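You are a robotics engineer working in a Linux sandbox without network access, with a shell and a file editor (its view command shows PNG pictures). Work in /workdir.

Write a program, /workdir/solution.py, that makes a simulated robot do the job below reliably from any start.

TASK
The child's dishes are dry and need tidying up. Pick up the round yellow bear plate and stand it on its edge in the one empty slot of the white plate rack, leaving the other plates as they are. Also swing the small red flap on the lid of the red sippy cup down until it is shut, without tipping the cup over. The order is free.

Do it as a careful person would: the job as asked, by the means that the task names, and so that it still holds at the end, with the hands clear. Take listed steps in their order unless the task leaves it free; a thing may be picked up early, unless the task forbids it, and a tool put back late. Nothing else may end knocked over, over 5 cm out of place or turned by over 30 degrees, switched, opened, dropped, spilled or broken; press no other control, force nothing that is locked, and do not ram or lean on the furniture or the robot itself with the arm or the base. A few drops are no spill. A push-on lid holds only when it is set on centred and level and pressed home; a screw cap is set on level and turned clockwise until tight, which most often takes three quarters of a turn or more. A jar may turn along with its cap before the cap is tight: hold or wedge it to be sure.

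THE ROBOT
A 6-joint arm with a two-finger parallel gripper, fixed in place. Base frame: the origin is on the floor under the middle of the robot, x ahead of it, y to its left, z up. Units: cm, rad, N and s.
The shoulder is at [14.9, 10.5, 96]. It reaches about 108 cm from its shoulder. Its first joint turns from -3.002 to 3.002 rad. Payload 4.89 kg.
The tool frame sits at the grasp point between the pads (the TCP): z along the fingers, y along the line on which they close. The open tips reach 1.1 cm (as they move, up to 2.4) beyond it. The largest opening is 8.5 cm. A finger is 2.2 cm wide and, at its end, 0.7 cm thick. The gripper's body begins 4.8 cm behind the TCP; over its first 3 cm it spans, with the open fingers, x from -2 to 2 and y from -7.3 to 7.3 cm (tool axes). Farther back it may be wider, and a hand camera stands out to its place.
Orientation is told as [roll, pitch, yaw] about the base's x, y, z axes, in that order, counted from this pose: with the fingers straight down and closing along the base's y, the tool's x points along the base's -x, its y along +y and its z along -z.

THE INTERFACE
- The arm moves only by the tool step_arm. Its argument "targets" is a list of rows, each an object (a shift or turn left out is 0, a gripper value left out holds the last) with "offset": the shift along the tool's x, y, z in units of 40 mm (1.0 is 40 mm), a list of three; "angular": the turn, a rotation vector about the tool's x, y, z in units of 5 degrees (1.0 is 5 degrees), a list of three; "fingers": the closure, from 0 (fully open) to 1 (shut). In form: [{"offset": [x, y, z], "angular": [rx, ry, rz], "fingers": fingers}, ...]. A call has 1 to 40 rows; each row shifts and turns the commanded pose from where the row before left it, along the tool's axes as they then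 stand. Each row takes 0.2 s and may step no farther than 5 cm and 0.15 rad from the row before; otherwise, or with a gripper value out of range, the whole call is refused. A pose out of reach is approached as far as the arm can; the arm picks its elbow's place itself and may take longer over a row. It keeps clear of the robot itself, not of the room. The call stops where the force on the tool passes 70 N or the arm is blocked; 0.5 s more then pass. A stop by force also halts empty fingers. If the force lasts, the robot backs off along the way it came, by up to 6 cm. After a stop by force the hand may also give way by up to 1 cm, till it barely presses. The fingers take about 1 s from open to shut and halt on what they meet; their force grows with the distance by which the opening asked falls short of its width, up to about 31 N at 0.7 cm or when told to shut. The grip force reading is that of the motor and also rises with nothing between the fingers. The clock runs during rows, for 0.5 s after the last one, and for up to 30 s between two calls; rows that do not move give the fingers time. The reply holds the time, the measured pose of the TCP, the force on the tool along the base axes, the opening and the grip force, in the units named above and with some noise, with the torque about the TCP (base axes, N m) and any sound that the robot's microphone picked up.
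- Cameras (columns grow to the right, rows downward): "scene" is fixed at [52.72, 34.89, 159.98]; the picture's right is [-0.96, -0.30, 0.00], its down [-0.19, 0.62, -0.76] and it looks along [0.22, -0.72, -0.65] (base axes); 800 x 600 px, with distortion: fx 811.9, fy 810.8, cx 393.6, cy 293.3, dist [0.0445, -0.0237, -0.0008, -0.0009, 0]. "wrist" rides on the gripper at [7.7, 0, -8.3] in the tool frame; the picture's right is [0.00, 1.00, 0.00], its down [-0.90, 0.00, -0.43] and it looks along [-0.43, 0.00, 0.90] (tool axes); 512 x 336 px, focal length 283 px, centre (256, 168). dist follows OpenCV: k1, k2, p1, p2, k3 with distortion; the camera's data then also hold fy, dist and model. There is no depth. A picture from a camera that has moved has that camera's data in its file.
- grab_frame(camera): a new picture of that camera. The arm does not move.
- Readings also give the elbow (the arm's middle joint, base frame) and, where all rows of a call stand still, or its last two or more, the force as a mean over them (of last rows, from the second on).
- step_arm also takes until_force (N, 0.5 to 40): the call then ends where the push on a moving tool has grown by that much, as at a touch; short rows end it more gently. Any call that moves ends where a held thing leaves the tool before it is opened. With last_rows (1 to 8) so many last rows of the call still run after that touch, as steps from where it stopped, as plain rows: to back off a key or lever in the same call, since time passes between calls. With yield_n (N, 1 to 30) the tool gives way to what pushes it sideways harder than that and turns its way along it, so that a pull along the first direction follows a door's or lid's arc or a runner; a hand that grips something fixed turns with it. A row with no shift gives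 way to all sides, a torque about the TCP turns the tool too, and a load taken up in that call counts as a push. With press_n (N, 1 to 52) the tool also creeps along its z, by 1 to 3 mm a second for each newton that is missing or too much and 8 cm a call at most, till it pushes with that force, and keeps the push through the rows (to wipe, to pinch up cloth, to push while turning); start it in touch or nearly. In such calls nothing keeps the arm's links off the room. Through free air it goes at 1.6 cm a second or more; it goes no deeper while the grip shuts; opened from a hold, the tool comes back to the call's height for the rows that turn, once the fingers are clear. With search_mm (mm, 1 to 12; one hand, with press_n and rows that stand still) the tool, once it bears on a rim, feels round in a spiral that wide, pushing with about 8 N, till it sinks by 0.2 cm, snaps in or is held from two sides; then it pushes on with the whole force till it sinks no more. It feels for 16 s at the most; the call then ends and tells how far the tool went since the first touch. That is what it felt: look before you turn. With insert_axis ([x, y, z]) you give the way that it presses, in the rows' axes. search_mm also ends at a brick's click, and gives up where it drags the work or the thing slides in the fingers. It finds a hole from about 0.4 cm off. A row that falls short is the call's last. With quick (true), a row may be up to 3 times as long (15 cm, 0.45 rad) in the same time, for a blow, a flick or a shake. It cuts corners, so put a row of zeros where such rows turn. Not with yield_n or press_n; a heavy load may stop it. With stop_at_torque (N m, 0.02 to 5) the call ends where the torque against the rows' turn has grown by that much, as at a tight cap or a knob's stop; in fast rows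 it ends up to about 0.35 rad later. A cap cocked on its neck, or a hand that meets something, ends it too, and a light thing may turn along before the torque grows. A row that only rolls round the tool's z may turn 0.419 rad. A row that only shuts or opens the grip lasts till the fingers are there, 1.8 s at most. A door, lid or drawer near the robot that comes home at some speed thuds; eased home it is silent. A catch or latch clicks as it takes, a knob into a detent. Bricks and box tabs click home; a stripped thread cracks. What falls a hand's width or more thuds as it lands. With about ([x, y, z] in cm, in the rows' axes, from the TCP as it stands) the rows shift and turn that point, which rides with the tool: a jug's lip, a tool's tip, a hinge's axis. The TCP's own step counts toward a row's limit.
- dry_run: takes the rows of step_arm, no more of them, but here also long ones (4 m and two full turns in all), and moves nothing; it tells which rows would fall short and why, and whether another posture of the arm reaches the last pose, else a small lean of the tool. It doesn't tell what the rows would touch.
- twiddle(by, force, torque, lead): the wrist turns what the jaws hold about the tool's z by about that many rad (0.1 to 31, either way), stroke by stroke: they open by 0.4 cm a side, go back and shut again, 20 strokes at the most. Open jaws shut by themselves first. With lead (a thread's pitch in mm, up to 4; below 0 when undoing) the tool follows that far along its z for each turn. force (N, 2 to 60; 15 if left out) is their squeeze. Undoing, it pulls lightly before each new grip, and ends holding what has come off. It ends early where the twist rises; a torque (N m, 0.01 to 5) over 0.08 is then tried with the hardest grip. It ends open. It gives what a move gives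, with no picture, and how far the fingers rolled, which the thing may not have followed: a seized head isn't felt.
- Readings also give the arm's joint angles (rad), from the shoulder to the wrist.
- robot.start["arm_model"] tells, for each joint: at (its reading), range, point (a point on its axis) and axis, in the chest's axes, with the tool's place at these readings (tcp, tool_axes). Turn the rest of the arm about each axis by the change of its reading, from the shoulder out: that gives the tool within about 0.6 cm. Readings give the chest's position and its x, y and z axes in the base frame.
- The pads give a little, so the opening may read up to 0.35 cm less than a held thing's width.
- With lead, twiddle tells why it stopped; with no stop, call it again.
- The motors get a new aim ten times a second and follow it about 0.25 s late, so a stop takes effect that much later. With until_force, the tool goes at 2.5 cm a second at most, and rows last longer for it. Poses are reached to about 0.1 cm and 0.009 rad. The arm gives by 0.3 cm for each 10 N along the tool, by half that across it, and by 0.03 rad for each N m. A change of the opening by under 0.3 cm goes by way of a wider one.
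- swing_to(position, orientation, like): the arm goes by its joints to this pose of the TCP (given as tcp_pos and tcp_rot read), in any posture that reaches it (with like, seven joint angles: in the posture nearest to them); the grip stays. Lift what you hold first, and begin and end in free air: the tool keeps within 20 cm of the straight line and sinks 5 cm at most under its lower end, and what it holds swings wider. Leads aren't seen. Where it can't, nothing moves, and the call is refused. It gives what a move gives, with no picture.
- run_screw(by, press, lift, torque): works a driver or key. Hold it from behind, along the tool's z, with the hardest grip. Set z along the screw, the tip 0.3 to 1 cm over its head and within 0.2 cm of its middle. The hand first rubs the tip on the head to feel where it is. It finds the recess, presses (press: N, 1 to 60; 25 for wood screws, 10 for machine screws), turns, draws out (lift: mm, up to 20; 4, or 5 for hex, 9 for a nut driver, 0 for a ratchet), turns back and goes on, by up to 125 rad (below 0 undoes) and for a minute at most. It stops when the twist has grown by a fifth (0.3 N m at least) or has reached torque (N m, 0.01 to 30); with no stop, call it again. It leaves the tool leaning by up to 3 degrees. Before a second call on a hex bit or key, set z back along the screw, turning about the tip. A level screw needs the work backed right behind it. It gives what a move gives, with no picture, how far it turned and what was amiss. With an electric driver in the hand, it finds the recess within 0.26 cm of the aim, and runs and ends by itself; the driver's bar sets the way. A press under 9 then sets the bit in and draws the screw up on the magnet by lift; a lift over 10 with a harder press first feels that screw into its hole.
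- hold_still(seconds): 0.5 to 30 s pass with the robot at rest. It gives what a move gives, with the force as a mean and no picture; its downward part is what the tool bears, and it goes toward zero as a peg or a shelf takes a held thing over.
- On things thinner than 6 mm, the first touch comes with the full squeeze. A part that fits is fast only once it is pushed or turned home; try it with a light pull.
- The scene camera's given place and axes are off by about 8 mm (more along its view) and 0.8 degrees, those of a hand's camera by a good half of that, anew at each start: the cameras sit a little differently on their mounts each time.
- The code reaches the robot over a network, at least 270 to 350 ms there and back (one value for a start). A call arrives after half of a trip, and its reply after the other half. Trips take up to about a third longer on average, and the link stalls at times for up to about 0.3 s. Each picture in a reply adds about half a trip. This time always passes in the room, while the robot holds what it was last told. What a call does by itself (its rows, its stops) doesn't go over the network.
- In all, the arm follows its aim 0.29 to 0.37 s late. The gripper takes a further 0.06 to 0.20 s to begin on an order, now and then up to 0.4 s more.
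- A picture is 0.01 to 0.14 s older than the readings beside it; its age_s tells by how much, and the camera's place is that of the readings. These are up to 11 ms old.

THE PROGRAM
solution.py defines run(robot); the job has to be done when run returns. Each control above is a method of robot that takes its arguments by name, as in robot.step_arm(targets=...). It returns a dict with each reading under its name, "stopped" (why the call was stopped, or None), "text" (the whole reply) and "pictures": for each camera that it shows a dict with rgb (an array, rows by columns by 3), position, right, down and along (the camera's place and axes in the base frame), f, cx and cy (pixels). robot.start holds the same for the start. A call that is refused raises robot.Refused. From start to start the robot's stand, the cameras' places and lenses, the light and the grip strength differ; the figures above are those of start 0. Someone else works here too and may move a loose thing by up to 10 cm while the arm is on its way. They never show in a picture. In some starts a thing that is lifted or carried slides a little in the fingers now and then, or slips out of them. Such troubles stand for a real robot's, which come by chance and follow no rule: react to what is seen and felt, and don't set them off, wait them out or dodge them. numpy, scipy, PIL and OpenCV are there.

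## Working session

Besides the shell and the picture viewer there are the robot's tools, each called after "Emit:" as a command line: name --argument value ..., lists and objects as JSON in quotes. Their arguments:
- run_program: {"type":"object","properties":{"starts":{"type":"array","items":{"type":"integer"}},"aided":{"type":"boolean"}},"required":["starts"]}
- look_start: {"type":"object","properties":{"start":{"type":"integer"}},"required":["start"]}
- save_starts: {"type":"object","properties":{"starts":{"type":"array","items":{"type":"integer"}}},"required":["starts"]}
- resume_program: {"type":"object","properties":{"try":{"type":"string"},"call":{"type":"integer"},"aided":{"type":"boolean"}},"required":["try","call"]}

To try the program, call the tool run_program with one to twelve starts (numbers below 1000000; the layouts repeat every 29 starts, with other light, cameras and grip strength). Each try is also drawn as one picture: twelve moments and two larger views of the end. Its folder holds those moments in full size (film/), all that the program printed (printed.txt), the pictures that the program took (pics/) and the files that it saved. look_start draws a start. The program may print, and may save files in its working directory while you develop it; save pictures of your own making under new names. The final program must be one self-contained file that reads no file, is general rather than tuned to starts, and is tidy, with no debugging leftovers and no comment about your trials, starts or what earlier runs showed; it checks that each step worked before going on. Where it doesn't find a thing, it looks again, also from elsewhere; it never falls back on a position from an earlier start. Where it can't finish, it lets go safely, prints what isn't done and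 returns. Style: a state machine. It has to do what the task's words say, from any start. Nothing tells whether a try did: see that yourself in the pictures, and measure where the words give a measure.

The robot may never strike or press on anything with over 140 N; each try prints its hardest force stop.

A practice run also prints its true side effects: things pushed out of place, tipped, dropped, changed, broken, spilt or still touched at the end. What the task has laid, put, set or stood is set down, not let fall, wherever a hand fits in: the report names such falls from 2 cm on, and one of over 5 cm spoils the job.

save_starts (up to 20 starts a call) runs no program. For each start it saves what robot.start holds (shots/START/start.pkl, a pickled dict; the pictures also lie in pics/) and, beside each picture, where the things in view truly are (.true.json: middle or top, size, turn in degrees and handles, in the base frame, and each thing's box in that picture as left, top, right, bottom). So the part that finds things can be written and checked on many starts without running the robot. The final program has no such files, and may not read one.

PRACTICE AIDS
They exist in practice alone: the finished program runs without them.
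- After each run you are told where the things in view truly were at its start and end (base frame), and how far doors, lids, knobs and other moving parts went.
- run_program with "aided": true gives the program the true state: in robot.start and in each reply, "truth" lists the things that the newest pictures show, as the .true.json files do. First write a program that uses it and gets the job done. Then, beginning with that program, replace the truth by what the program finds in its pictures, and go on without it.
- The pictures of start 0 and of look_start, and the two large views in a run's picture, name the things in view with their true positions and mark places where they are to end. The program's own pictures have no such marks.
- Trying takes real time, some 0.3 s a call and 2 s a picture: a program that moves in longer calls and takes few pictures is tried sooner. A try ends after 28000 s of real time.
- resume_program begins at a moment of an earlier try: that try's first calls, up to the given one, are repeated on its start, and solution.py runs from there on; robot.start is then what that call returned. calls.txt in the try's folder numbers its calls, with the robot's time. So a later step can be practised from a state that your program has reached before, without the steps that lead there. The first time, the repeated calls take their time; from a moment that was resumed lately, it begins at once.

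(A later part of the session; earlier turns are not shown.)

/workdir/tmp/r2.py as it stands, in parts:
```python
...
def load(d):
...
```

Emit:
run_program --starts '[1011,200,201,202,203,204,205,206,207,208,209,210]' --aided true

```text
start 1011: the program ran to its end; ended at 128 s after 59 calls; force stops 0; side effects: none; picture: runs/032_start1011/film.png
truly, at the start (base frame, cm): yellow bear plate middle [94.0, -11.0, 89.9], turned -90.0 degrees; front plate rack slot top [79.7, -30.9, 89.7], turned -90.0 degrees; sippy cup flap middle [81.6, 2.4, 100.1], turned to 110.0 degrees (shut 0.0, open 120.0); sippy cup lid middle [81.8, 2.4, 95.1], turned -86.0 degrees; red sippy cup middle [81.8, 2.4, 93.2], turned -86.0 degrees; tap spout middle [98.5, 19.1, 116.5], turned to 0.0 degrees (shut -35.0, open 75.0)
truly, at the end (base frame, cm): yellow bear plate middle [80.2, -30.9, 98.8], turned 90.0 degrees; front plate rack slot top [79.7, -30.9, 89.7], turned -90.0 degrees; sippy cup flap middle [80.2, 2.2, 99.3], turned to -0.0 degrees (shut 0.0, open 120.0); sippy cup lid middle [81.8, 2.4, 95.1], turned -86.0 degrees; red sippy cup middle [81.8, 2.4, 93.2], turned -86.0 degrees; tap spout middle [98.5, 19.1, 116.5], turned to 0.0 degrees (shut -35.0, open 75.0); drying rack rod middle [87.3, 6.4, 88.4], turned to 0.0 degrees (shut -60.0, open 75.0); drying rack rod middle [87.3, 4.6, 88.4], turned to -0.0 degrees (shut -60.0, open 75.0); drying rack rod middle [87.3, 8.3, 88.4], turned to -0.0 degrees (shut -60.0, open 75.0); drying rack rod middle [87.3, 2.7, 88.4], turned to 0.0 degrees (shut -60.0, open 75.0); drying rack rod middle [87.3, 10.1, 88.4], turned to -0.0 degrees (shut -60.0, open 75.0); drying rack rod middle [87.3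, 0.8, 88.4], turned to 0.0 degrees (shut -60.0, open 75.0); drying rack rod middle [87.3, -1.0, 88.4], turned to -0.0 degrees (shut -60.0, open 75.0); drying rack rod middle [87.3, -2.9, 88.4], turned to 0.0 degrees (shut -60.0, open 75.0); drying rack rod middle [87.3, -4.7, 88.4], turned to -0.0 degrees (shut -60.0, open 75.0); roll-up drying rack middle [87.3, -6.6, 88.4], turned -90.0 degrees
truly, parts that move: sippy cup flap turns from 0 (shut) to 120 (open) degrees: 110 at the start, -0 to 110 on the way, -0 at the end; tap spout turns from -35 (shut) to 75 (open) degrees: 0 at the start, 0 to 0 on the way, 0 at the end; middle clip jaw turns from 0 (shut) to 28 (open) degrees: -0 at the start, -0 to -0 on the way, -0 at the end; drying rack rod turns from -60 (shut) to 75 (open) degrees: -0 at the start, -0 to -0 on the way, -0 at the end; drying rack rod turns from -60 (shut) to 75 (open) degrees: 0 at the start, 0 to 0 on the way, 0 at the end; drying rack rod turns from -60 (shut) to 75 (open) degrees: 0 at the start, 0 to 0 on the way, 0 at the end; drying rack rod turns from -60 (shut) to 75 (open) degrees: -0 at the start, -0 to -0 on the way, 0 at the end; drying rack rod turns from -60 (shut) to 75 (open) degrees: -0 at the start, -0 to -0 on the way, -0 at the end
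Done: the yellow plate stands in the rack and the sippy cup's flap is shut.

start 200: the program ran to its end; ended at 130 s after 60 calls; force stops 0; side effects: none; picture: runs/032_start200/film.png
truly, at the start (base frame, cm): yellow bear plate middle [84.0, -11.0, 89.9], turned -90.0 degrees; front plate rack slot top [69.7, -30.9, 89.7], turned -90.0 degrees; sippy cup flap middle [71.6, 2.4, 100.1], turned to 110.0 degrees (shut 0.0, open 120.0)
truly, at the end (base frame, cm): yellow bear plate middle [70.2, -30.9, 98.8], turned 90.0 degrees; front plate rack slot top [69.7, -30.9, 89.7], turned -90.0 degrees; sippy cup flap middle [70.2, 2.3, 99.3], turned to -0.0 degrees (shut 0.0, open 120.0); sippy cup lid middle [71.8, 2.4, 95.1], turned -85.0 degrees; red sippy cup middle [71.8, 2.4, 93.2], turned -85.0 degrees; tap spout middle [88.5, 19.2, 116.5], turned to 0.0 degrees (shut -35.0, open 75.0); drying rack rod middle [77.3, 6.4, 88.4], turned to 0.0 degrees (shut -60.0, open 75.0); drying rack rod middle [77.3, 4.6, 88.4], turned to 0.0 degrees (shut -60.0, open 75.0); drying rack rod middle [77.3, 8.3, 88.4], turned to -0.0 degrees (shut -60.0, open 75.0); drying rack rod middle [77.3, 2.7, 88.4], turned to 0.0 degrees (shut -60.0, open 75.0); drying rack rod middle [77.3, 10.1, 88.4], turned to 0.0 degrees (shut -60.0, open 75.0); drying rack rod middle [77.3, 0.9, 88.4], turned to 0.0 degrees (shut -60.0, open 75.0); drying rack rod middle [77.3, -1.0, 88.4], turned to -0.0 degrees (shut -60.0, open 75.0); drying rack rod middle [77.3, -2.9, 88.4], turned to 0.0 degrees (shut -60.0, open 75.0); drying rack rod middle [77.3, -4.7, 88.4], turned to -0.0 degrees (shut -60.0, open 75.0); roll-up drying rack middle [77.3, -6.6, 88.4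], turned -90.0 degrees
truly, parts that move: sippy cup flap turns from 0 (shut) to 120 (open) degrees: 110 at the start, -0 to 110 on the way, -0 at the end; drying rack rod turns from -60 (shut) to 75 (open) degrees: -0 at the start, -0 to -0 on the way, 0 at the end; drying rack rod turns from -60 (shut) to 75 (open) degrees: 0 at the start, 0 to 0 on the way, -0 at the end; drying rack rod turns from -60 (shut) to 75 (open) degrees: 0 at the start, 0 to 0 on the way, -0 at the end; drying rack rod turns from -60 (shut) to 75 (open) degrees: -0 at the start, -0 to -0 on the way, 0 at the end; drying rack rod turns from -60 (shut) to 75 (open) degrees: 0 at the start, 0 to 0 on the way, 0 at the end; drying rack rod turns from -60 (shut) to 75 (open) degrees: 0 at the start, 0 to 0 on the way, -0 at the end; drying rack rod turns from -60 (shut) to 75 (open) degrees: -0 at the start, -0 to -0 on the way, -0 at the end
Done: the yellow plate stands in the rack and the sippy cup's flap is shut.

start 201: the program ran to its end; ended at 131 s after 59 calls; force stops 0; side effects: none; picture: runs/032_start201/film.png
truly, at the start (base frame, cm): yellow bear plate middle [94.0, -11.0, 89.9], turned -90.0 degrees; front plate rack slot top [79.7, -30.9, 89.7], turned -90.0 degrees; sippy cup flap middle [81.6, 2.4, 100.1], turned to 110.0 degrees (shut 0.0, open 120.0); sippy cup lid middle [81.8, 2.4, 95.1], turned -86.0 degrees
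truly, at the end (base frame, cm): yellow bear plate middle [80.1, -30.9, 98.8], turned 90.0 degrees; front plate rack slot top [79.7, -30.9, 89.7], turned -90.0 degrees; sippy cup flap middle [80.2, 2.2, 99.3], turned to -0.0 degrees (shut 0.0, open 120.0); sippy cup lid middle [81.8, 2.4, 95.1], turned -86.0 degrees; red sippy cup middle [81.8, 2.4, 93.2], turned -86.0 degrees; tap spout middle [98.5, 19.1, 116.5], turned to 0.0 degrees (shut -35.0, open 75.0); drying rack rod middle [87.3, 6.4, 88.4], turned to 0.0 degrees (shut -60.0, open 75.0); drying rack rod middle [87.3, 4.6, 88.4], turned to -0.0 degrees (shut -60.0, open 75.0); drying rack rod middle [87.3, 8.3, 88.4], turned to -0.0 degrees (shut -60.0, open 75.0); drying rack rod middle [87.3, 2.7, 88.4], turned to 0.0 degrees (shut -60.0, open 75.0); drying rack rod middle [87.3, 10.1, 88.4], turned to 0.0 degrees (shut -60.0, open 75.0); drying rack rod middle [87.3, 0.8, 88.4], turned to -0.0 degrees (shut -60.0, open 75.0); drying rack rod middle [87.3, -1.0, 88.4], turned to -0.0 degrees (shut -60.0, open 75.0); drying rack rod middle [87.3, -2.9, 88.4], turned to 0.0 degrees (shut -60.0, open 75.0); drying rack rod middle [87.3, -4.7, 88.4], turned to -0.0 degrees (shut -60.0, open 75.0); roll-up drying rack middle [87.3, -6.6, 88.4], turned -90.0 degrees
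truly, parts that move: sippy cup flap turns from 0 (shut) to 120 (open) degrees: 110 at the start, -0 to 110 on the way, -0 at the end; drying rack rod turns from -60 (shut) to 75 (open) degrees: -0 at the start, -0 to -0 on the way, -0 at the end; drying rack rod turns from -60 (shut) to 75 (open) degrees: 0 at the start, -0.1 to 0 on the way, 0 at the end; drying rack rod turns from -60 (shut) to 75 (open) degrees: 0 at the start, 0 to 0 on the way, 0 at the end; drying rack rod turns from -60 (shut) to 75 (open) degrees: -0 at the start, -0 to -0 on the way, -0 at the end; drying rack rod turns from -60 (shut) to 75 (open) degrees: 0 at the start, 0 to 0 on the way, -0 at the end; drying rack rod turns from -60 (shut) to 75 (open) degrees: 0 at the start, 0 to 0 on the way, 0 at the end; drying rack rod turns from -60 (shut) to 75 (open) degrees: -0 at the start, -0 to -0 on the way, 0 at the end
Done: the yellow plate stands in the rack and the sippy cup's flap is shut.

start 202: the program ran to its end; ended at 127 s after 59 calls; force stops 0; side effects: none; picture: runs/032_start202/film.png
truly, at the start (base frame, cm): 
truly, at the end (base frame, cm): yellow bear plate middle [70.0, -30.9, 98.9], turned 91.0 degrees; front plate rack slot top [69.7, -30.9, 89.7], turned -90.0 degrees; sippy cup flap middle [70.2, 2.2, 99.3], turned to -0.0 degrees (shut 0.0, open 120.0); sippy cup lid middle [71.8, 2.4, 95.1], turned -86.0 degrees; red sippy cup middle [71.8, 2.4, 93.2], turned -86.0 degrees; tap spout middle [88.5, 19.1, 116.5], turned to 0.0 degrees (shut -35.0, open 75.0); drying rack rod middle [77.3, 6.4, 88.4], turned to -0.0 degrees (shut -60.0, open 75.0); drying rack rod middle [77.3, 4.6, 88.4], turned to -0.0 degrees (shut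 -60.0, open 75.0); drying rack rod middle [77.3, 8.3, 88.4], turned to 0.0 degrees (shut -60.0, open 75.0); drying rack rod middle [77.3, 2.7, 88.4], turned to 0.0 degrees (shut -60.0, open 75.0); drying rack rod middle [77.3, 10.1, 88.4], turned to -0.0 degrees (shut -60.0, open 75.0); drying rack rod middle [77.3, 0.8, 88.4], turned to -0.0 degrees (shut -60.0, open 75.0); drying rack rod middle [77.3, -1.0, 88.4], turned to -0.0 degrees (shut -60.0, open 75.0); drying rack rod middle [77.3, -2.9, 88.4], turned to 0.0 degrees (shut -60.0, open 75.0); drying rack rod middle [77.3, -4.7, 88.4], turned to -0.0 degrees (shut -60.0, open 75.0); roll-up drying rack middle [77.3, -6.6, 88.4], turned -90.0 degrees
truly, parts that move: sippy cup flap turns from 0 (shut) to 120 (open) degrees: 110 at the start, -0 to 110 on the way, -0 at the end; drying rack rod turns from -60 (shut) to 75 (open) degrees: -0 at the start, -0.1 to -0 on the way, -0 at the end; drying rack rod turns from -60 (shut) to 75 (open) degrees: 0 at the start, 0 to 0 on the way, 0 at the end; drying rack rod turns from -60 (shut) to 75 (open) degrees: 0 at the start, 0 to 0 on the way, 0 at the end; drying rack rod turns from -60 (shut) to 75 (open) degrees: -0 at the start, -0 to -0 on the way, -0 at the end; drying rack rod turns from -60 (shut) to 75 (open) degrees: 0 at the start, 0 to 0 on the way, -0 at the end; drying rack rod turns from -60 (shut) to 75 (open) degrees: 0 at the start, 0 to 0 on the way, 0 at the end; drying rack rod turns from -60 (shut) to 75 (open) degrees: -0 at the start, -0 to -0 on the way, -0 at the end
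Done: the yellow plate stands in the rack and the sippy cup's flap is shut.

start 203: the program ran to its end; ended at 128 s after 59 calls; force stops 0; side effects: none; picture: runs/032_start203/film.png
truly, at the start (base frame, cm): 
truly, at the end (base frame, cm): yellow bear plate middle [75.1, -35.9, 98.8], turned 90.0 degrees; front plate rack slot top [74.7, -35.9, 89.7], turned -90.0 degrees; sippy cup flap middle [75.2, -2.7, 99.3], turned to -0.0 degrees (shut 0.0, open 120.0); sippy cup lid middle [76.8, -2.6, 95.1], turned -86.0 degrees; red sippy cup middle [76.8, -2.6, 93.2], turned -86.0 degrees; drying rack rod middle [82.3, 1.4, 88.4], turned to 0.0 degrees (shut -60.0, open 75.0); drying rack rod middle [82.3, -0.4, 88.4], turned to -0.0 degrees (shut -60.0, open 75.0); drying rack rod middle [82.3, 3.3, 88.4], turned to -0.0 degrees (shut -60.0, open 75.0); drying rack rod middle [82.3, -2.3, 88.4], turned to 0.0 degrees (shut -60.0, open 75.0); drying rack rod middle [82.3, 5.1, 88.4], turned to 0.0 degrees (shut -60.0, open 75.0); drying rack rod middle [82.3, -4.1, 88.4], turned to 0.0 degrees (shut -60.0, open 75.0); drying rack rod middle [82.3, -6.0, 88.4], turned to -0.0 degrees (shut -60.0, open 75.0); drying rack rod middle [82.3, -7.9, 88.4], turned to 0.0 degrees (shut -60.0, open 75.0); drying rack rod middle [82.3, -9.7, 88.4], turned to -0.0 degrees (shut -60.0, open 75.0); roll-up drying rack middle [82.3, -11.6, 88.4], turned -90.0 degrees; drying rack rod middle [82.3, -13.4, 88.4], turned to -0.0 degrees (shut -60.0, open 75.0)
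truly, parts that move: sippy cup flap turns from 0 (shut) to 120 (open) degrees: 110 at the start, -0 to 110 on the way, -0 at the end; drying rack rod turns from -60 (shut) to 75 (open) degrees: -0 at the start, -0 to -0 on the way, -0 at the end; drying rack rod turns from -60 (shut) to 75 (open) degrees: 0 at the start, 0 to 0 on the way, 0 at the end; drying rack rod turns from -60 (shut) to 75 (open) degrees: 0 at the start, 0 to 0 on the way, 0 at the end; drying rack rod turns from -60 (shut) to 75 (open) degrees: -0 at the start, -0 to -0 on the way, -0 at the end; drying rack rod turns from -60 (shut) to 75 (open) degrees: 0 at the start, 0 to 0 on the way, -0 at the end; drying rack rod turns from -60 (shut) to 75 (open) degrees: 0 at the start, 0 to 0 on the way, 0 at the end; drying rack rod turns from -60 (shut) to 75 (open) degrees: -0 at the start, -0 to -0 on the way, 0 at the end
Done: the yellow plate stands in the rack and the sippy cup's flap is shut.

start 204: the program ran to its end; ended at 130 s after 59 calls; force stops 0; side effects: none; picture: runs/032_start204/film.png
truly, at the start (base frame, cm): yellow bear plate middle [94.0, -11.0, 89.9], turned -90.0 degrees; front plate rack slot top [79.7, -30.9, 89.7], turned -90.0 degrees; sippy cup flap middle [81.6, 2.4, 100.1], turned to 110.0 degrees (shut 0.0, open 120.0)
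truly, at the end (base frame, cm): yellow bear plate middle [80.2, -30.9, 98.8], turned 90.0 degrees; front plate rack slot top [79.7, -30.9, 89.7], turned -90.0 degrees; sippy cup flap middle [80.2, 2.2, 99.3], turned to -0.0 degrees (shut 0.0, open 120.0); sippy cup lid middle [81.8, 2.4, 95.1], turned -86.0 degrees; red sippy cup middle [81.8, 2.4, 93.2], turned -86.0 degrees; tap spout middle [98.5, 19.1, 116.5], turned to 0.0 degrees (shut -35.0, open 75.0); drying rack rod middle [87.3, 6.4, 88.4], turned to 0.0 degrees (shut -60.0, open 75.0); drying rack rod middle [87.3, 4.6, 88.4], turned to -0.0 degrees (shut -60.0, open 75.0); drying rack rod middle [87.3, 8.3, 88.4], turned to -0.0 degrees (shut -60.0, open 75.0); drying rack rod middle [87.3, 2.7, 88.4], turned to 0.0 degrees (shut -60.0, open 75.0); drying rack rod middle [87.3, 10.1, 88.4], turned to 0.0 degrees (shut -60.0, open 75.0); drying rack rod middle [87.3, 0.8, 88.4], turned to 0.0 degrees (shut -60.0, open 75.0); drying rack rod middle [87.3, -1.0, 88.4], turned to -0.0 degrees (shut -60.0, open 75.0); drying rack rod middle [87.3, -2.9, 88.4], turned to 0.0 degrees (shut -60.0, open 75.0); drying rack rod middle [87.3, -4.7, 88.4], turned to -0.0 degrees (shut -60.0, open 75.0); roll-up drying rack middle [87.3, -6.6, 88.4], turned -90.0 degrees
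truly, parts that move: sippy cup flap turns from 0 (shut) to 120 (open) degrees: 110 at the start, -0 to 110 on the way, -0 at the end; middle clip jaw turns from 0 (shut) to 28 (open) degrees: -0 at the start, -0 to -0 on the way, -0 at the end; tap spout turns from -35 (shut) to 75 (open) degrees: 0 at the start, 0 to 0 on the way, 0 at the end; drying rack rod turns from -60 (shut) to 75 (open) degrees: 0 at the start, -0.1 to 0 on the way, 0 at the end; drying rack rod turns from -60 (shut) to 75 (open) degrees: -0 at the start, -0 to 0.1 on the way, -0 at the end; drying rack rod turns from -60 (shut) to 75 (open) degrees: -0 at the start, -0 to -0 on the way, -0 at the end; drying rack rod turns from -60 (shut) to 75 (open) degrees: 0 at the start, 0 to 0 on the way, 0 at the end; drying rack rod turns from -60 (shut) to 75 (open) degrees: 0 at the start, 0 to 0 on the way, 0 at the end
Done: the yellow plate stands in the rack and the sippy cup's flap is shut.

start 205: the program ran to its end; ended at 130 s after 59 calls; force stops 0; side effects: none; picture: runs/032_start205/film.png
truly, at the start (base frame, cm): yellow bear plate middle [84.0, -11.0, 89.9], turned -90.0 degrees; sippy cup flap middle [71.6, 2.4, 100.1], turned to 110.0 degrees (shut 0.0, open 120.0); sippy cup lid middle [71.8, 2.4, 95.1], turned -86.0 degrees; tap spout middle [88.5, 19.1, 116.5], turned to 0.0 degrees (shut -35.0, open 75.0); red sippy cup middle [71.8, 2.4, 93.2], turned -86.0 degrees; drying rack rod middle [77.3, 10.1, 88.4], turned to 0.0 degrees (shut -60.0, open 75.0); drying rack rod middle [77.3, 8.3, 88.4], turned to -0.0 degrees (shut -60.0, open 75.0); drying rack rod middle [77.3, 6.4, 88.4], turned to 0.0 degrees (shut -60.0, open 75.0); drying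 rack rod middle [77.3, 4.6, 88.4], turned to 0.0 degrees (shut -60.0, open 75.0); drying rack rod middle [77.3, 2.7, 88.4], turned to -0.0 degrees (shut -60.0, open 75.0); drying rack rod middle [77.3, 0.8, 88.4], turned to 0.0 degrees (shut -60.0, open 75.0); tap lever middle [89.3, 12.9, 97.3], turned to 0.0 degrees (shut 0.0, open 28.0); drying rack rod middle [77.3, -1.0, 88.4], turned to -0.0 degrees (shut -60.0, open 75.0); drying rack rod middle [77.3, -2.9, 88.4], turned to 0.0 degrees (shut -60.0, open 75.0)
truly, at the end (base frame, cm): yellow bear plate middle [70.1, -30.9, 98.9], turned 91.0 degrees; front plate rack slot top [69.7, -30.9, 89.7], turned -90.0 degrees; sippy cup flap middle [70.2, 2.3, 99.3], turned to -0.0 degrees (shut 0.0, open 120.0); sippy cup lid middle [71.8, 2.4, 95.1], turned -86.0 degrees; red sippy cup middle [71.8, 2.4, 93.2], turned -86.0 degrees; tap spout middle [88.5, 19.1, 116.5], turned to 0.0 degrees (shut -35.0, open 75.0); drying rack rod middle [77.3, 6.4, 88.4], turned to -0.0 degrees (shut -60.0, open 75.0); drying rack rod middle [77.3, 4.6, 88.4], turned to 0.0 degrees (shut -60.0, open 75.0); drying rack rod middle [77.3, 8.3, 88.4], turned to 0.0 degrees (shut -60.0, open 75.0); drying rack rod middle [77.3, 2.7, 88.4], turned to 0.0 degrees (shut -60.0, open 75.0); drying rack rod middle [77.3, 10.1, 88.4], turned to -0.0 degrees (shut -60.0, open 75.0); drying rack rod middle [77.3, 0.9, 88.4], turned to 0.0 degrees (shut -60.0, open 75.0); drying rack rod middle [77.3, -1.0, 88.4], turned to -0.0 degrees (shut -60.0, open 75.0); drying rack rod middle [77.3, -2.9, 88.4], turned to 0.0 degrees (shut -60.0, open 75.0); drying rack rod middle [77.3, -4.7, 88.4], turned to -0.0 degrees (shut -60.0, open 75.0);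 roll-up drying rack middle [77.3, -6.6, 88.4], turned -90.0 degrees
truly, parts that move: sippy cup flap turns from 0 (shut) to 120 (open) degrees: 110 at the start, -0 to 110 on the way, -0 at the end; tap spout turns from -35 (shut) to 75 (open) degrees: 0 at the start, 0 to 0 on the way, 0 at the end; drying rack rod turns from -60 (shut) to 75 (open) degrees: 0 at the start, 0 to 0 on the way, -0 at the end; drying rack rod turns from -60 (shut) to 75 (open) degrees: -0 at the start, -0 to -0 on the way, 0 at the end; drying rack rod turns from -60 (shut) to 75 (open) degrees: 0 at the start, 0 to 0 on the way, -0 at the end; drying rack rod turns from -60 (shut) to 75 (open) degrees: 0 at the start, 0 to 0 on the way, 0 at the end; drying rack rod turns from -60 (shut) to 75 (open) degrees: -0 at the start, -0 to -0 on the way, 0 at the end; drying rack rod turns from -60 (shut) to 75 (open) degrees: 0 at the start, 0 to 0 on the way, 0 at the end
Done: the yellow plate stands in the rack and the sippy cup's flap is shut.

start 206: the program ran to its end; ended at 124 s after 59 calls; force stops 0; side effects: none; picture: runs/032_start206/film.png
truly, at the start (base frame, cm): yellow bear plate middle [89.0, -16.0, 89.9], turned -90.0 degrees; sippy cup flap middle [76.6, -2.6, 100.1], turned to 110.0 degrees (shut 0.0, open 120.0); sippy cup lid middle [76.8, -2.6, 95.1], turned -86.0 degrees; red sippy cup middle [76.8, -2.6, 93.2], turned -86.0 degrees; drying rack rod middle [82.3, 5.1, 88.4], turned to 0.0 degrees (shut -60.0, open 75.0); drying rack rod middle [82.3, 3.3, 88.4], turned to -0.0 degrees (shut -60.0, open 75.0); drying rack rod middle [82.3, 1.4, 88.4], turned to 0.0 degrees (shut -60.0, open 75.0); drying rack rod middle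 [82.3, -0.4, 88.4], turned to 0.0 degrees (shut -60.0, open 75.0); drying rack rod middle [82.3, -2.3, 88.4], turned to -0.0 degrees (shut -60.0, open 75.0); drying rack rod middle [82.3, -4.1, 88.4], turned to 0.0 degrees (shut -60.0, open 75.0); drying rack rod middle [82.3, -6.0, 88.4], turned to -0.0 degrees (shut -60.0, open 75.0); tap spout middle [93.5, 14.2, 116.5], turned to 0.0 degrees (shut -35.0, open 75.0); drying rack rod middle [82.3, -7.9, 88.4], turned to 0.0 degrees (shut -60.0, open 75.0); drying rack rod middle [82.3, -9.7, 88.4], turned to 0.0 degrees (shut -60.0, open 75.0); roll-up drying rack middle [82.3, -11.6, 88.4], turned -90.0 degrees; drying rack rod middle [82.3, -13.4, 88.4], turned to -0.0 degrees (shut -60.0, open 75.0)
truly, at the end (base frame, cm): yellow bear plate middle [75.0, -35.9, 98.7], turned 91.0 degrees; front plate rack slot top [74.7, -35.9, 89.7], turned -90.0 degrees; sippy cup flap middle [75.2, -2.7, 99.3], turned to -0.0 degrees (shut 0.0, open 120.0); sippy cup lid middle [76.8, -2.6, 95.1], turned -86.0 degrees; red sippy cup middle [76.8, -2.6, 93.2], turned -86.0 degrees; tap spout middle [93.5, 14.2, 116.5], turned to 0.0 degrees (shut -35.0, open 75.0); drying rack rod middle [82.3, 1.4, 88.4], turned to -0.0 degrees (shut -60.0, open 75.0); drying rack rod middle [82.3, -0.4, 88.4], turned to 0.0 degrees (shut -60.0, open 75.0); drying rack rod middle [82.3, 3.3, 88.4], turned to -0.0 degrees (shut -60.0, open 75.0); drying rack rod middle [82.3, -2.3, 88.4], turned to 0.0 degrees (shut -60.0, open 75.0); drying rack rod middle [82.3, 5.1, 88.4], turned to 0.0 degrees (shut -60.0, open 75.0); drying rack rod middle [82.3, -4.1, 88.4], turned to 0.0 degrees (shut -60.0, open 75.0); drying rack rod middle [82.3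, -6.0, 88.4], turned to -0.0 degrees (shut -60.0, open 75.0); drying rack rod middle [82.3, -7.9, 88.4], turned to 0.0 degrees (shut -60.0, open 75.0); drying rack rod middle [82.3, -9.7, 88.4], turned to -0.0 degrees (shut -60.0, open 75.0); roll-up drying rack middle [82.3, -11.6, 88.4], turned -90.0 degrees
truly, parts that move: sippy cup flap turns from 0 (shut) to 120 (open) degrees: 110 at the start, -0 to 110 on the way, -0 at the end; drying rack rod turns from -60 (shut) to 75 (open) degrees: 0 at the start, 0 to 0 on the way, 0 at the end; drying rack rod turns from -60 (shut) to 75 (open) degrees: -0 at the start, -0 to -0 on the way, -0 at the end; drying rack rod turns from -60 (shut) to 75 (open) degrees: 0 at the start, 0 to 0 on the way, -0 at the end; drying rack rod turns from -60 (shut) to 75 (open) degrees: 0 at the start, 0 to 0 on the way, 0 at the end; drying rack rod turns from -60 (shut) to 75 (open) degrees: -0 at the start, -0 to -0 on the way, 0 at the end; drying rack rod turns from -60 (shut) to 75 (open) degrees: 0 at the start, 0 to 0 on the way, 0 at the end; drying rack rod turns from -60 (shut) to 75 (open) degrees: -0 at the start, -0 to -0 on the way, -0 at the end
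Done: the yellow plate stands in the rack and the sippy cup's flap is shut.

start 207: the program ran to its end; ended at 127 s after 59 calls; force stops 0; side effects: none; picture: runs/032_start207/film.png
truly, at the start (base frame, cm): yellow bear plate middle [94.0, -11.0, 89.9], turned -90.0 degrees; front plate rack slot top [79.7, -30.9, 89.7], turned -90.0 degrees; sippy cup flap middle [81.6, 2.4, 100.1], turned to 110.0 degrees (shut 0.0, open 120.0); brown eared plate middle [84.3, -31.1, 99.0], turned -90.0 degrees
truly, at the end (base frame, cm): yellow bear plate middle [80.1, -30.9, 98.8], turned 90.0 degrees; front plate rack slot top [79.7, -30.9, 89.7], turned -90.0 degrees; sippy cup flap middle [80.2, 2.2, 99.3], turned to -0.0 degrees (shut 0.0, open 120.0); sippy cup lid middle [81.8, 2.4, 95.1], turned -86.0 degrees; red sippy cup middle [81.8, 2.4, 93.2], turned -86.0 degrees; tap spout middle [98.5, 19.1, 116.5], turned to 0.0 degrees (shut -35.0, open 75.0); drying rack rod middle [87.3, 6.4, 88.4], turned to -0.0 degrees (shut -60.0, open 75.0); drying rack rod middle [87.3, 4.6, 88.4], turned to -0.0 degrees (shut -60.0, open 75.0); drying rack rod middle [87.3, 8.3, 88.4], turned to 0.0 degrees (shut -60.0, open 75.0); drying rack rod middle [87.3, 2.7, 88.4], turned to 0.0 degrees (shut -60.0, open 75.0); drying rack rod middle [87.3, 10.1, 88.4], turned to -0.0 degrees (shut -60.0, open 75.0); drying rack rod middle [87.3, 0.8, 88.4], turned to -0.0 degrees (shut -60.0, open 75.0); drying rack rod middle [87.3, -1.0, 88.4], turned to -0.0 degrees (shut -60.0, open 75.0); drying rack rod middle [87.3, -2.9, 88.4], turned to 0.0 degrees (shut -60.0, open 75.0); drying rack rod middle [87.3, -4.7, 88.4], turned to -0.0 degrees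 (shut -60.0, open 75.0); roll-up drying rack middle [87.3, -6.6, 88.4], turned -90.0 degrees
truly, parts that move: sippy cup flap turns from 0 (shut) to 120 (open) degrees: 110 at the start, -0 to 110 on the way, -0 at the end; drying rack rod turns from -60 (shut) to 75 (open) degrees: 0 at the start, 0 to 0 on the way, 0 at the end; drying rack rod turns from -60 (shut) to 75 (open) degrees: -0 at the start, -0 to -0 on the way, -0 at the end; drying rack rod turns from -60 (shut) to 75 (open) degrees: -0 at the start, -0 to -0 on the way, -0 at the end; drying rack rod turns from -60 (shut) to 75 (open) degrees: 0 at the start, 0 to 0 on the way, 0 at the end; drying rack rod turns from -60 (shut) to 75 (open) degrees: 0 at the start, 0 to 0 on the way, 0 at the end; drying rack rod turns from -60 (shut) to 75 (open) degrees: 0 at the start, 0 to 0 on the way, -0 at the end; drying rack rod turns from -60 (shut) to 75 (open) degrees: -0 at the start, -0 to -0 on the way, -0 at the end
Done: the yellow plate stands in the rack and the sippy cup's flap is shut.

start 208: the program ran to its end; ended at 136 s after 60 calls; force stops 0; side effects: none; picture: runs/032_start208/film.png
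truly, at the start (base frame, cm): yellow bear plate middle [84.0, -11.0, 89.9], turned -90.0 degrees; front plate rack slot top [69.7, -30.9, 89.7], turned -90.0 degrees; sippy cup flap middle [71.6, 2.4, 100.1], turned to 110.0 degrees (shut 0.0, open 120.0); sippy cup lid middle [71.8, 2.4, 95.1], turned -86.0 degrees; red sippy cup middle [71.8, 2.4, 93.2], turned -86.0 degrees; tap spout middle [88.5, 19.2, 116.5], turned to 0.0 degrees (shut -35.0, open 75.0); drying rack rod middle [77.3, 10.1, 88.4], turned to 0.0 degrees (shut -60.0, open 75.0); drying rack rod middle [77.3, 8.3, 88.4], turned to -0.0 degrees (shut -60.0, open 75.0); drying rack rod middle [77.3, 6.4, 88.4], turned to 0.0 degrees (shut -60.0, open 75.0); drying rack rod middle [77.3, 4.6, 88.4], turned to 0.0 degrees (shut -60.0, open 75.0); drying rack rod middle [77.3, 2.7, 88.4], turned to -0.0 degrees (shut -60.0, open 75.0); drying rack rod middle [77.3, 0.9, 88.4], turned to 0.0 degrees (shut -60.0, open 75.0); drying rack rod middle [77.3, -1.0, 88.4], turned to -0.0 degrees (shut -60.0, open 75.0); drying rack rod middle [77.3, -2.9, 88.4], turned to 0.0 degrees (shut -60.0, open 75.0); drying rack rod middle [77.3, -4.7, 88.4], turned to 0.0 degrees (shut -60.0, open 75.0); tap lever middle [89.3, 12.9, 97.3], turned to 0.0 degrees (shut 0.0, open 28.0)
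truly, at the end (base frame, cm): yellow bear plate middle [70.1, -30.9, 98.8], turned 90.0 degrees; front plate rack slot top [69.7, -30.9, 89.7], turned -90.0 degrees; sippy cup flap middle [70.2, 2.3, 99.3], turned to -0.0 degrees (shut 0.0, open 120.0); sippy cup lid middle [71.8, 2.4, 95.1], turned -86.0 degrees; red sippy cup middle [71.8, 2.4, 93.2], turned -86.0 degrees; tap spout middle [88.5, 19.2, 116.5], turned to 0.0 degrees (shut -35.0, open 75.0); drying rack rod middle [77.3, 6.4, 88.4], turned to -0.0 degrees (shut -60.0, open 75.0); drying rack rod middle [77.3, 4.6, 88.4], turned to 0.0 degrees (shut -60.0, open 75.0); drying rack rod middle [77.3, 8.3, 88.4], turned to 0.0 degrees (shut -60.0, open 75.0); drying rack rod middle [77.3, 2.7, 88.4], turned to 0.0 degrees (shut -60.0, open 75.0); drying rack rod middle [77.3, 10.1, 88.4], turned to -0.0 degrees (shut -60.0, open 75.0); drying rack rod middle [77.3, 0.9, 88.4], turned to 0.0 degrees (shut -60.0, open 75.0); drying rack rod middle [77.3, -1.0, 88.4], turned to -0.0 degrees (shut -60.0, open 75.0); drying rack rod middle [77.3, -2.9, 88.4], turned to 0.0 degrees (shut -60.0, open 75.0); drying rack rod middle [77.3, -4.7, 88.4], turned to -0.0 degrees (shut -60.0, open 75.0); roll-up drying rack middle [77.3, -6.6, 88.4], turned -90.0 degrees
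truly, parts that move: sippy cup flap turns from 0 (shut) to 120 (open) degrees: 110 at the start, -0 to 110 on the way, -0 at the end; tap spout turns from -35 (shut) to 75 (open) degrees: 0 at the start, 0 to 0 on the way, 0 at the end; drying rack rod turns from -60 (shut) to 75 (open) degrees: 0 at the start, 0 to 0 on the way, -0 at the end; drying rack rod turns from -60 (shut) to 75 (open) degrees: -0 at the start, -0 to -0 on the way, 0 at the end; drying rack rod turns from -60 (shut) to 75 (open) degrees: 0 at the start, 0 to 0 on the way, -0 at the end; drying rack rod turns from -60 (shut) to 75 (open) degrees: 0 at the start, 0 to 0 on the way, 0 at the end; drying rack rod turns from -60 (shut) to 75 (open) degrees: -0 at the start, -0 to -0 on the way, 0 at the end; drying rack rod turns from -60 (shut) to 75 (open) degrees: 0 at the start, 0 to 0 on the way, 0 at the end
Done: the yellow plate stands in the rack and the sippy cup's flap is shut.

start 209: the program ran to its end; ended at 198 s after 92 calls; force stops 0; side effects: sippy cup was pushed out of place; picture: runs/032_start209/film.png
truly, at the start (base frame, cm): yellow bear plate middle [89.0, -16.0, 89.9], turned -90.0 degrees; front plate rack slot top [74.7, -35.9, 89.7], turned -90.0 degrees; sippy cup flap middle [76.6, -2.6, 100.1], turned to 110.0 degrees (shut 0.0, open 120.0); sippy cup lid middle [76.8, -2.6, 95.1], turned -86.0 degrees; red sippy cup middle [76.8, -2.6, 93.2], turned -86.0 degrees; tap spout middle [93.5, 14.1, 116.5], turned to 0.0 degrees (shut -35.0, open 75.0); drying rack rod middle [82.3, 5.1, 88.4], turned to 0.0 degrees (shut -60.0, open 75.0); drying rack rod middle [82.3, 3.3, 88.4], turned to -0.0 degrees (shut -60.0, open 75.0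); drying rack rod middle [82.3, 1.4, 88.4], turned to 0.0 degrees (shut -60.0, open 75.0); drying rack rod middle [82.3, -0.4, 88.4], turned to 0.0 degrees (shut -60.0, open 75.0); drying rack rod middle [82.3, -2.3, 88.4], turned to -0.0 degrees (shut -60.0, open 75.0); drying rack rod middle [82.3, -4.2, 88.4], turned to 0.0 degrees (shut -60.0, open 75.0); drying rack rod middle [82.3, -6.0, 88.4], turned to -0.0 degrees (shut -60.0, open 75.0)
truly, at the end (base frame, cm): yellow bear plate middle [75.2, -35.9, 98.9], turned -89.0 degrees; front plate rack slot top [74.7, -35.9, 89.7], turned -90.0 degrees; sippy cup flap middle [79.2, 0.3, 99.3], turned to -0.0 degrees (shut 0.0, open 120.0); sippy cup lid middle [77.7, 0.9, 95.1], turned 68.0 degrees; red sippy cup middle [77.7, 0.9, 93.2], turned 68.0 degrees; tap spout middle [93.5, 14.1, 116.5], turned to 0.0 degrees (shut -35.0, open 75.0); drying rack rod middle [82.3, 5.1, 88.4], turned to 0.0 degrees (shut -60.0, open 75.0); drying rack rod middle [82.3, 3.3, 88.4], turned to -0.0 degrees (shut -60.0, open 75.0); drying rack rod middle [82.3, 1.4, 88.4], turned to 0.0 degrees (shut -60.0, open 75.0); drying rack rod middle [82.3, -0.4, 88.4], turned to -0.0 degrees (shut -60.0, open 75.0); drying rack rod middle [82.3, -2.3, 88.4], turned to -0.0 degrees (shut -60.0, open 75.0); drying rack rod middle [82.3, -4.2, 88.4], turned to 0.0 degrees (shut -60.0, open 75.0); drying rack rod middle [82.3, -6.0, 88.4], turned to -0.0 degrees (shut -60.0, open 75.0); drying rack rod middle [82.3, -7.9, 88.4], turned to 0.0 degrees (shut -60.0, open 75.0); drying rack rod middle [82.3, -9.7, 88.4], turned to -0.0 degrees (shut -60.0, open 75.0); roll-up drying rack middle [82.3, -11.6, 88.4], turned -90.0 degrees
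truly, parts that move: sippy cup flap turns from 0 (shut) to 120 (open) degrees: 110 at the start, -0 to 110.1 on the way, -0 at the end; tap spout turns from -35 (shut) to 75 (open) degrees: 0 at the start, 0 to 0 on the way, 0 at the end; drying rack rod turns from -60 (shut) to 75 (open) degrees: 0 at the start, 0 to 0 on the way, 0 at the end; drying rack rod turns from -60 (shut) to 75 (open) degrees: -0 at the start, -0 to -0 on the way, -0 at the end; drying rack rod turns from -60 (shut) to 75 (open) degrees: 0 at the start, 0 to 0 on the way, 0 at the end; drying rack rod turns from -60 (shut) to 75 (open) degrees: 0 at the start, 0 to 0 on the way, -0 at the end; drying rack rod turns from -60 (shut) to 75 (open) degrees: -0 at the start, -0 to -0 on the way, -0 at the end; drying rack rod turns from -60 (shut) to 75 (open) degrees: 0 at the start, 0 to 0 on the way, 0 at the end
The plate slipped out of the fingers.
Done: the yellow plate stands in the rack and the sippy cup's flap is shut.

start 210: the program ran to its end; ended at 130 s after 59 calls; force stops 0; side effects: none; picture: runs/032_start210/film.png
truly, at the start (base frame, cm): yellow bear plate middle [94.0, -11.0, 89.9], turned -90.0 degrees; front plate rack slot top [79.7, -30.9, 89.7], turned -90.0 degrees; sippy cup flap middle [81.6, 2.4, 100.1], turned to 110.0 degrees (shut 0.0, open 120.0); sippy cup lid middle [81.8, 2.4, 95.1], turned -86.0 degrees; brown eared plate middle [84.3, -31.1, 99.0], turned -90.0 degrees; red sippy cup middle [81.8, 2.4, 93.2], turned -86.0 degrees
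truly, at the end (base frame, cm): yellow bear plate middle [80.1, -30.9, 98.8], turned 90.0 degrees; front plate rack slot top [79.7, -30.9, 89.7], turned -90.0 degrees; sippy cup flap middle [80.2, 2.2, 99.3], turned to -0.0 degrees (shut 0.0, open 120.0); sippy cup lid middle [81.8, 2.4, 95.1], turned -86.0 degrees; red sippy cup middle [81.8, 2.4, 93.2], turned -86.0 degrees; tap spout middle [98.5, 19.1, 116.5], turned to 0.0 degrees (shut -35.0, open 75.0); drying rack rod middle [87.3, 6.4, 88.4], turned to 0.0 degrees (shut -60.0, open 75.0); drying rack rod middle [87.3, 4.6, 88.4], turned to -0.0 degrees (shut -60.0, open 75.0); drying rack rod middle [87.3, 8.3, 88.4], turned to -0.0 degrees (shut -60.0, open 75.0); drying rack rod middle [87.3, 2.7, 88.4], turned to -0.0 degrees (shut -60.0, open 75.0); drying rack rod middle [87.3, 10.1, 88.4], turned to 0.0 degrees (shut -60.0, open 75.0); drying rack rod middle [87.3, 0.8, 88.4], turned to 0.0 degrees (shut -60.0, open 75.0); drying rack rod middle [87.3, -1.0, 88.4], turned to -0.0 degrees (shut -60.0, open 75.0); drying rack rod middle [87.3, -2.9, 88.4], turned to 0.0 degrees (shut -60.0, open 75.0); drying rack rod middle [87.3, -4.7, 88.4], turned to -0.0 degrees (shut -60.0, open 75.0); roll-up drying rack middle [87.3, -6.6, 88.4], turned -90.0 degrees
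truly, parts that move: sippy cup flap turns from 0 (shut) to 120 (open) degrees: 110 at the start, -0 to 110 on the way, -0 at the end; tap spout turns from -35 (shut) to 75 (open) degrees: 0 at the start, 0 to 0 on the way, 0 at the end; drying rack rod turns from -60 (shut) to 75 (open) degrees: 0 at the start, 0 to 0 on the way, 0 at the end; drying rack rod turns from -60 (shut) to 75 (open) degrees: -0 at the start, -0 to -0 on the way, -0 at the end; drying rack rod turns from -60 (shut) to 75 (open) degrees: -0 at the start, -0 to -0 on the way, -0 at the end; drying rack rod turns from -60 (shut) to 75 (open) degrees: 0 at the start, 0 to 0 on the way, 0 at the end; drying rack rod turns from -60 (shut) to 75 (open) degrees: -0 at the start, -0.1 to -0 on the way, -0 at the end; drying rack rod turns from -60 (shut) to 75 (open) degrees: 0 at the start, 0 to 0.1 on the way, 0 at the end
Done: the yellow plate stands in the rack and the sippy cup's flap is shut.
```

```bash
cd /workdir && python sm.py 032 | cut -c1-260; sed -n '/^GRIP/,/^MEASURE_SLOT/p' runs/032_start209/moves.txt | grep -v -- "->" | cut -c1-190 | head -32; python - <<'E'
import pickle
L=pickle.load(open('/workdir/runs/032_start209/log.pkl','rb'))
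for s,r in L[26:40]:
    if r.get('stopped') and s in('lift','tip_up','enter'): print(s,r['text'][:600]); print(r['grasp_force'])
print([r['grasp_force'] for s,r in L if s in('tip_up','lift') and 'grasp_force' in r])
E
```

```text
032_start200 ok rel [7.9, 7.9, 7.9, None] seat [108.81] Fmax 6 tilt 86 ['(0, 1, 2, 6)'] []
032_start201 ok rel [7.8, 7.7, 8.0, None] seat [108.43] Fmax 7 tilt 85 ['(-6, 1, 0, 6)'] []
032_start202 ok rel [8.0, 7.9, 8.1, None] seat [108.81] Fmax 4 tilt 83 ['(-12, 1, 0, 6)'] []
032_start203 ok rel [7.9, 7.8, 8.1, None] seat [108.62] Fmax 8 tilt 85 ['(-6, 1, 0, 6)'] []
032_start204 ok rel [7.9, 7.8, 8.5, None] seat [109.29] Fmax 6 tilt 86 ['(-6, 1, 0, 6)'] []
032_start205 ok rel [8.0, 7.9, 8.1, None] seat [108.86] Fmax 4 tilt 84 ['(-12, 1, 0, 6)'] []
032_start206 ok rel [7.9, 7.8, 9.4, None] seat [109.86] Fmax 8 tilt 82 ['(-6, 1, 0, 6)'] []
032_start207 ok rel [8.0, 7.9, 8.3, None] seat [108.77] Fmax 7 tilt 84 ['(-6, 1, 0, 6)'] []
032_start208 ok rel [7.7, 7.7, 7.8, None] seat [108.34] Fmax 4 tilt 84 ['(0, 1, 2, 6)'] []
032_start209 SURVEY MEASURE_SLOT PLAN_GRASP APPROACH GRIP TIP_UP LIFT WITHDRAW SURVEY MEASURE_SLOT PLAN_GRASP APPROACH GRIP TIP_UP LIFT ENTER SEAT RELEASE CHECK_PLATE CHECK_FLAP SHUT_FLAP CHECK_FLAP FINISH rel [8.2, 8.1, 7.9, 7.9, 8.4, None] seat [108.94] Fmax
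032_start210 ok rel [7.8, 7.8, 8.0, None] seat [108.6] Fmax 6 tilt 85 ['(-6, 1, 0, 6)'] []
032_start1011 ok rel [7.9, 7.9, 8.7, None] seat [109.01] Fmax 5 tilt 85 ['(-6, 1, 0, 6)'] []
GRIP
   23 3 4 [76.69, -14.57, 92.88] F [-0.2, 1.1, 0.9] w 3.17 t 44.3   
   24 10 3 [76.87, -14.72, 91.99] F [0.6, -0.4, -0.1] w 3.17 t 47.0 stopped in row 9: the force on the tool changed by as much a  
   25 1  [76.97, -14.78, 92.18] F [1.1, 0.1, -0.2] w 3.17 t 48.1   
   26 11 8 [77.82, -14.93, 92.0] F [-0.5, -0.2, 0.6] w 3.17 t 49.9 stopped in row 5: the force on the tool changed by as much a  
   27 1  [77.82, -14.97, 92.37] F [-0.9, -0.1, -0.2] w 3.17 t 51.0   
   28 9 8 [81.22, -15.1, 92.34] F [-1.1, 0.0, -1.4] w 3.19 t 53.6   
   29 1  [80.7, -15.07, 91.58] F [0.2, -0.6, -0.7] w 1.82 t 55.3   
   30 1  [80.4, -15.05, 91.28] F [0.4, 0.9, 2.8] w 0.8 t 57.0   
   31 1  [80.52, -15.03, 91.38] F [2.9, 1.3, 4.9] w 0.45 t 58.5   
   32 pic {'camera': 'wrist'}
      TRUTH yellow bear plate [ 90.2 -16.3  90. ] -92.0 1 None
TIP_UP
   33 20  [80.5, -15.21, 103.38] F [1.7, 1.0, -0.5] w 0.45 t 64.5   
   34 pic {'camera': 'wrist'}
      TRUTH yellow bear plate [ 86.  -16.1  95.2] -96.0 47 None
LIFT
   35 40  [74.31, -16.54, 114.67] F [-1.0, -0.5, 1.0] w 0.0 t 72.9 stopped in row 33: the held thing left the tool; the command  
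WITHDRAW
   36 1  [74.32, -16.56, 114.68] F [-0.3, -0.5, 0.5] w 1.21 t 74.3   
   37 8 15 [70.63, -18.54, 120.39] F [0.1, -0.4, 0.1] w 1.21 t 78.0   
   38 4  [65.85, -18.43, 126.46] F [-0.1, 0.0, -1.0] w 1.21 t 79.7   
SURVEY
   39 pic {'camera': 'scene'}
      TRUTH yellow bear plate [ 82.4 -11.9  89.9] 113.0 0 None
      TRUTH sippy cup flap [ 77.8   0.8 100.1] None None 110.0
      TRUTH sippy cup lid [77.7  0.9 95.1] 69.0 0 None
   40 dry every row is in reach
   41 16  [52.06, -9.19, 130.14] F [-0.1, 0.4, -0.3] w 8.53 t 85.0   
   42 pic {'camera': 'wrist'}
MEASURE_SLOT
GRIP
lift time_s: 72.9
tcp_pos: [74.31, -16.54, 114.67]
tcp_rot: [0.621, -0.004, -1.086]
contact_force: [-1.0, -0.5, 1.0]
wrist_torque: [-0.06, 0.01, -0.04]
width: 0.0
grasp_force: 27.8
joint angles: [-0.614, 0.253, 0.0, 1.468, 2.039, 1.026, 0.559]
elbow: [14.95, -5.61, 136.8]
joints allow a turn about the tool's z of: [2.443, -3.491]
chest position: [-0.02, 0.01, 95.99]
chest axes: [[1.0, 0.0001, 0.0002], [-0.0001, 1.0, -0.0001], [-0.0002, 0.0001, 1.0]]
stopped in row 33: the held thing left the tool; the commanded pose is now the measured one
27.8
[32.3, 27.8, 33.9, 33.8, 33.4]
```

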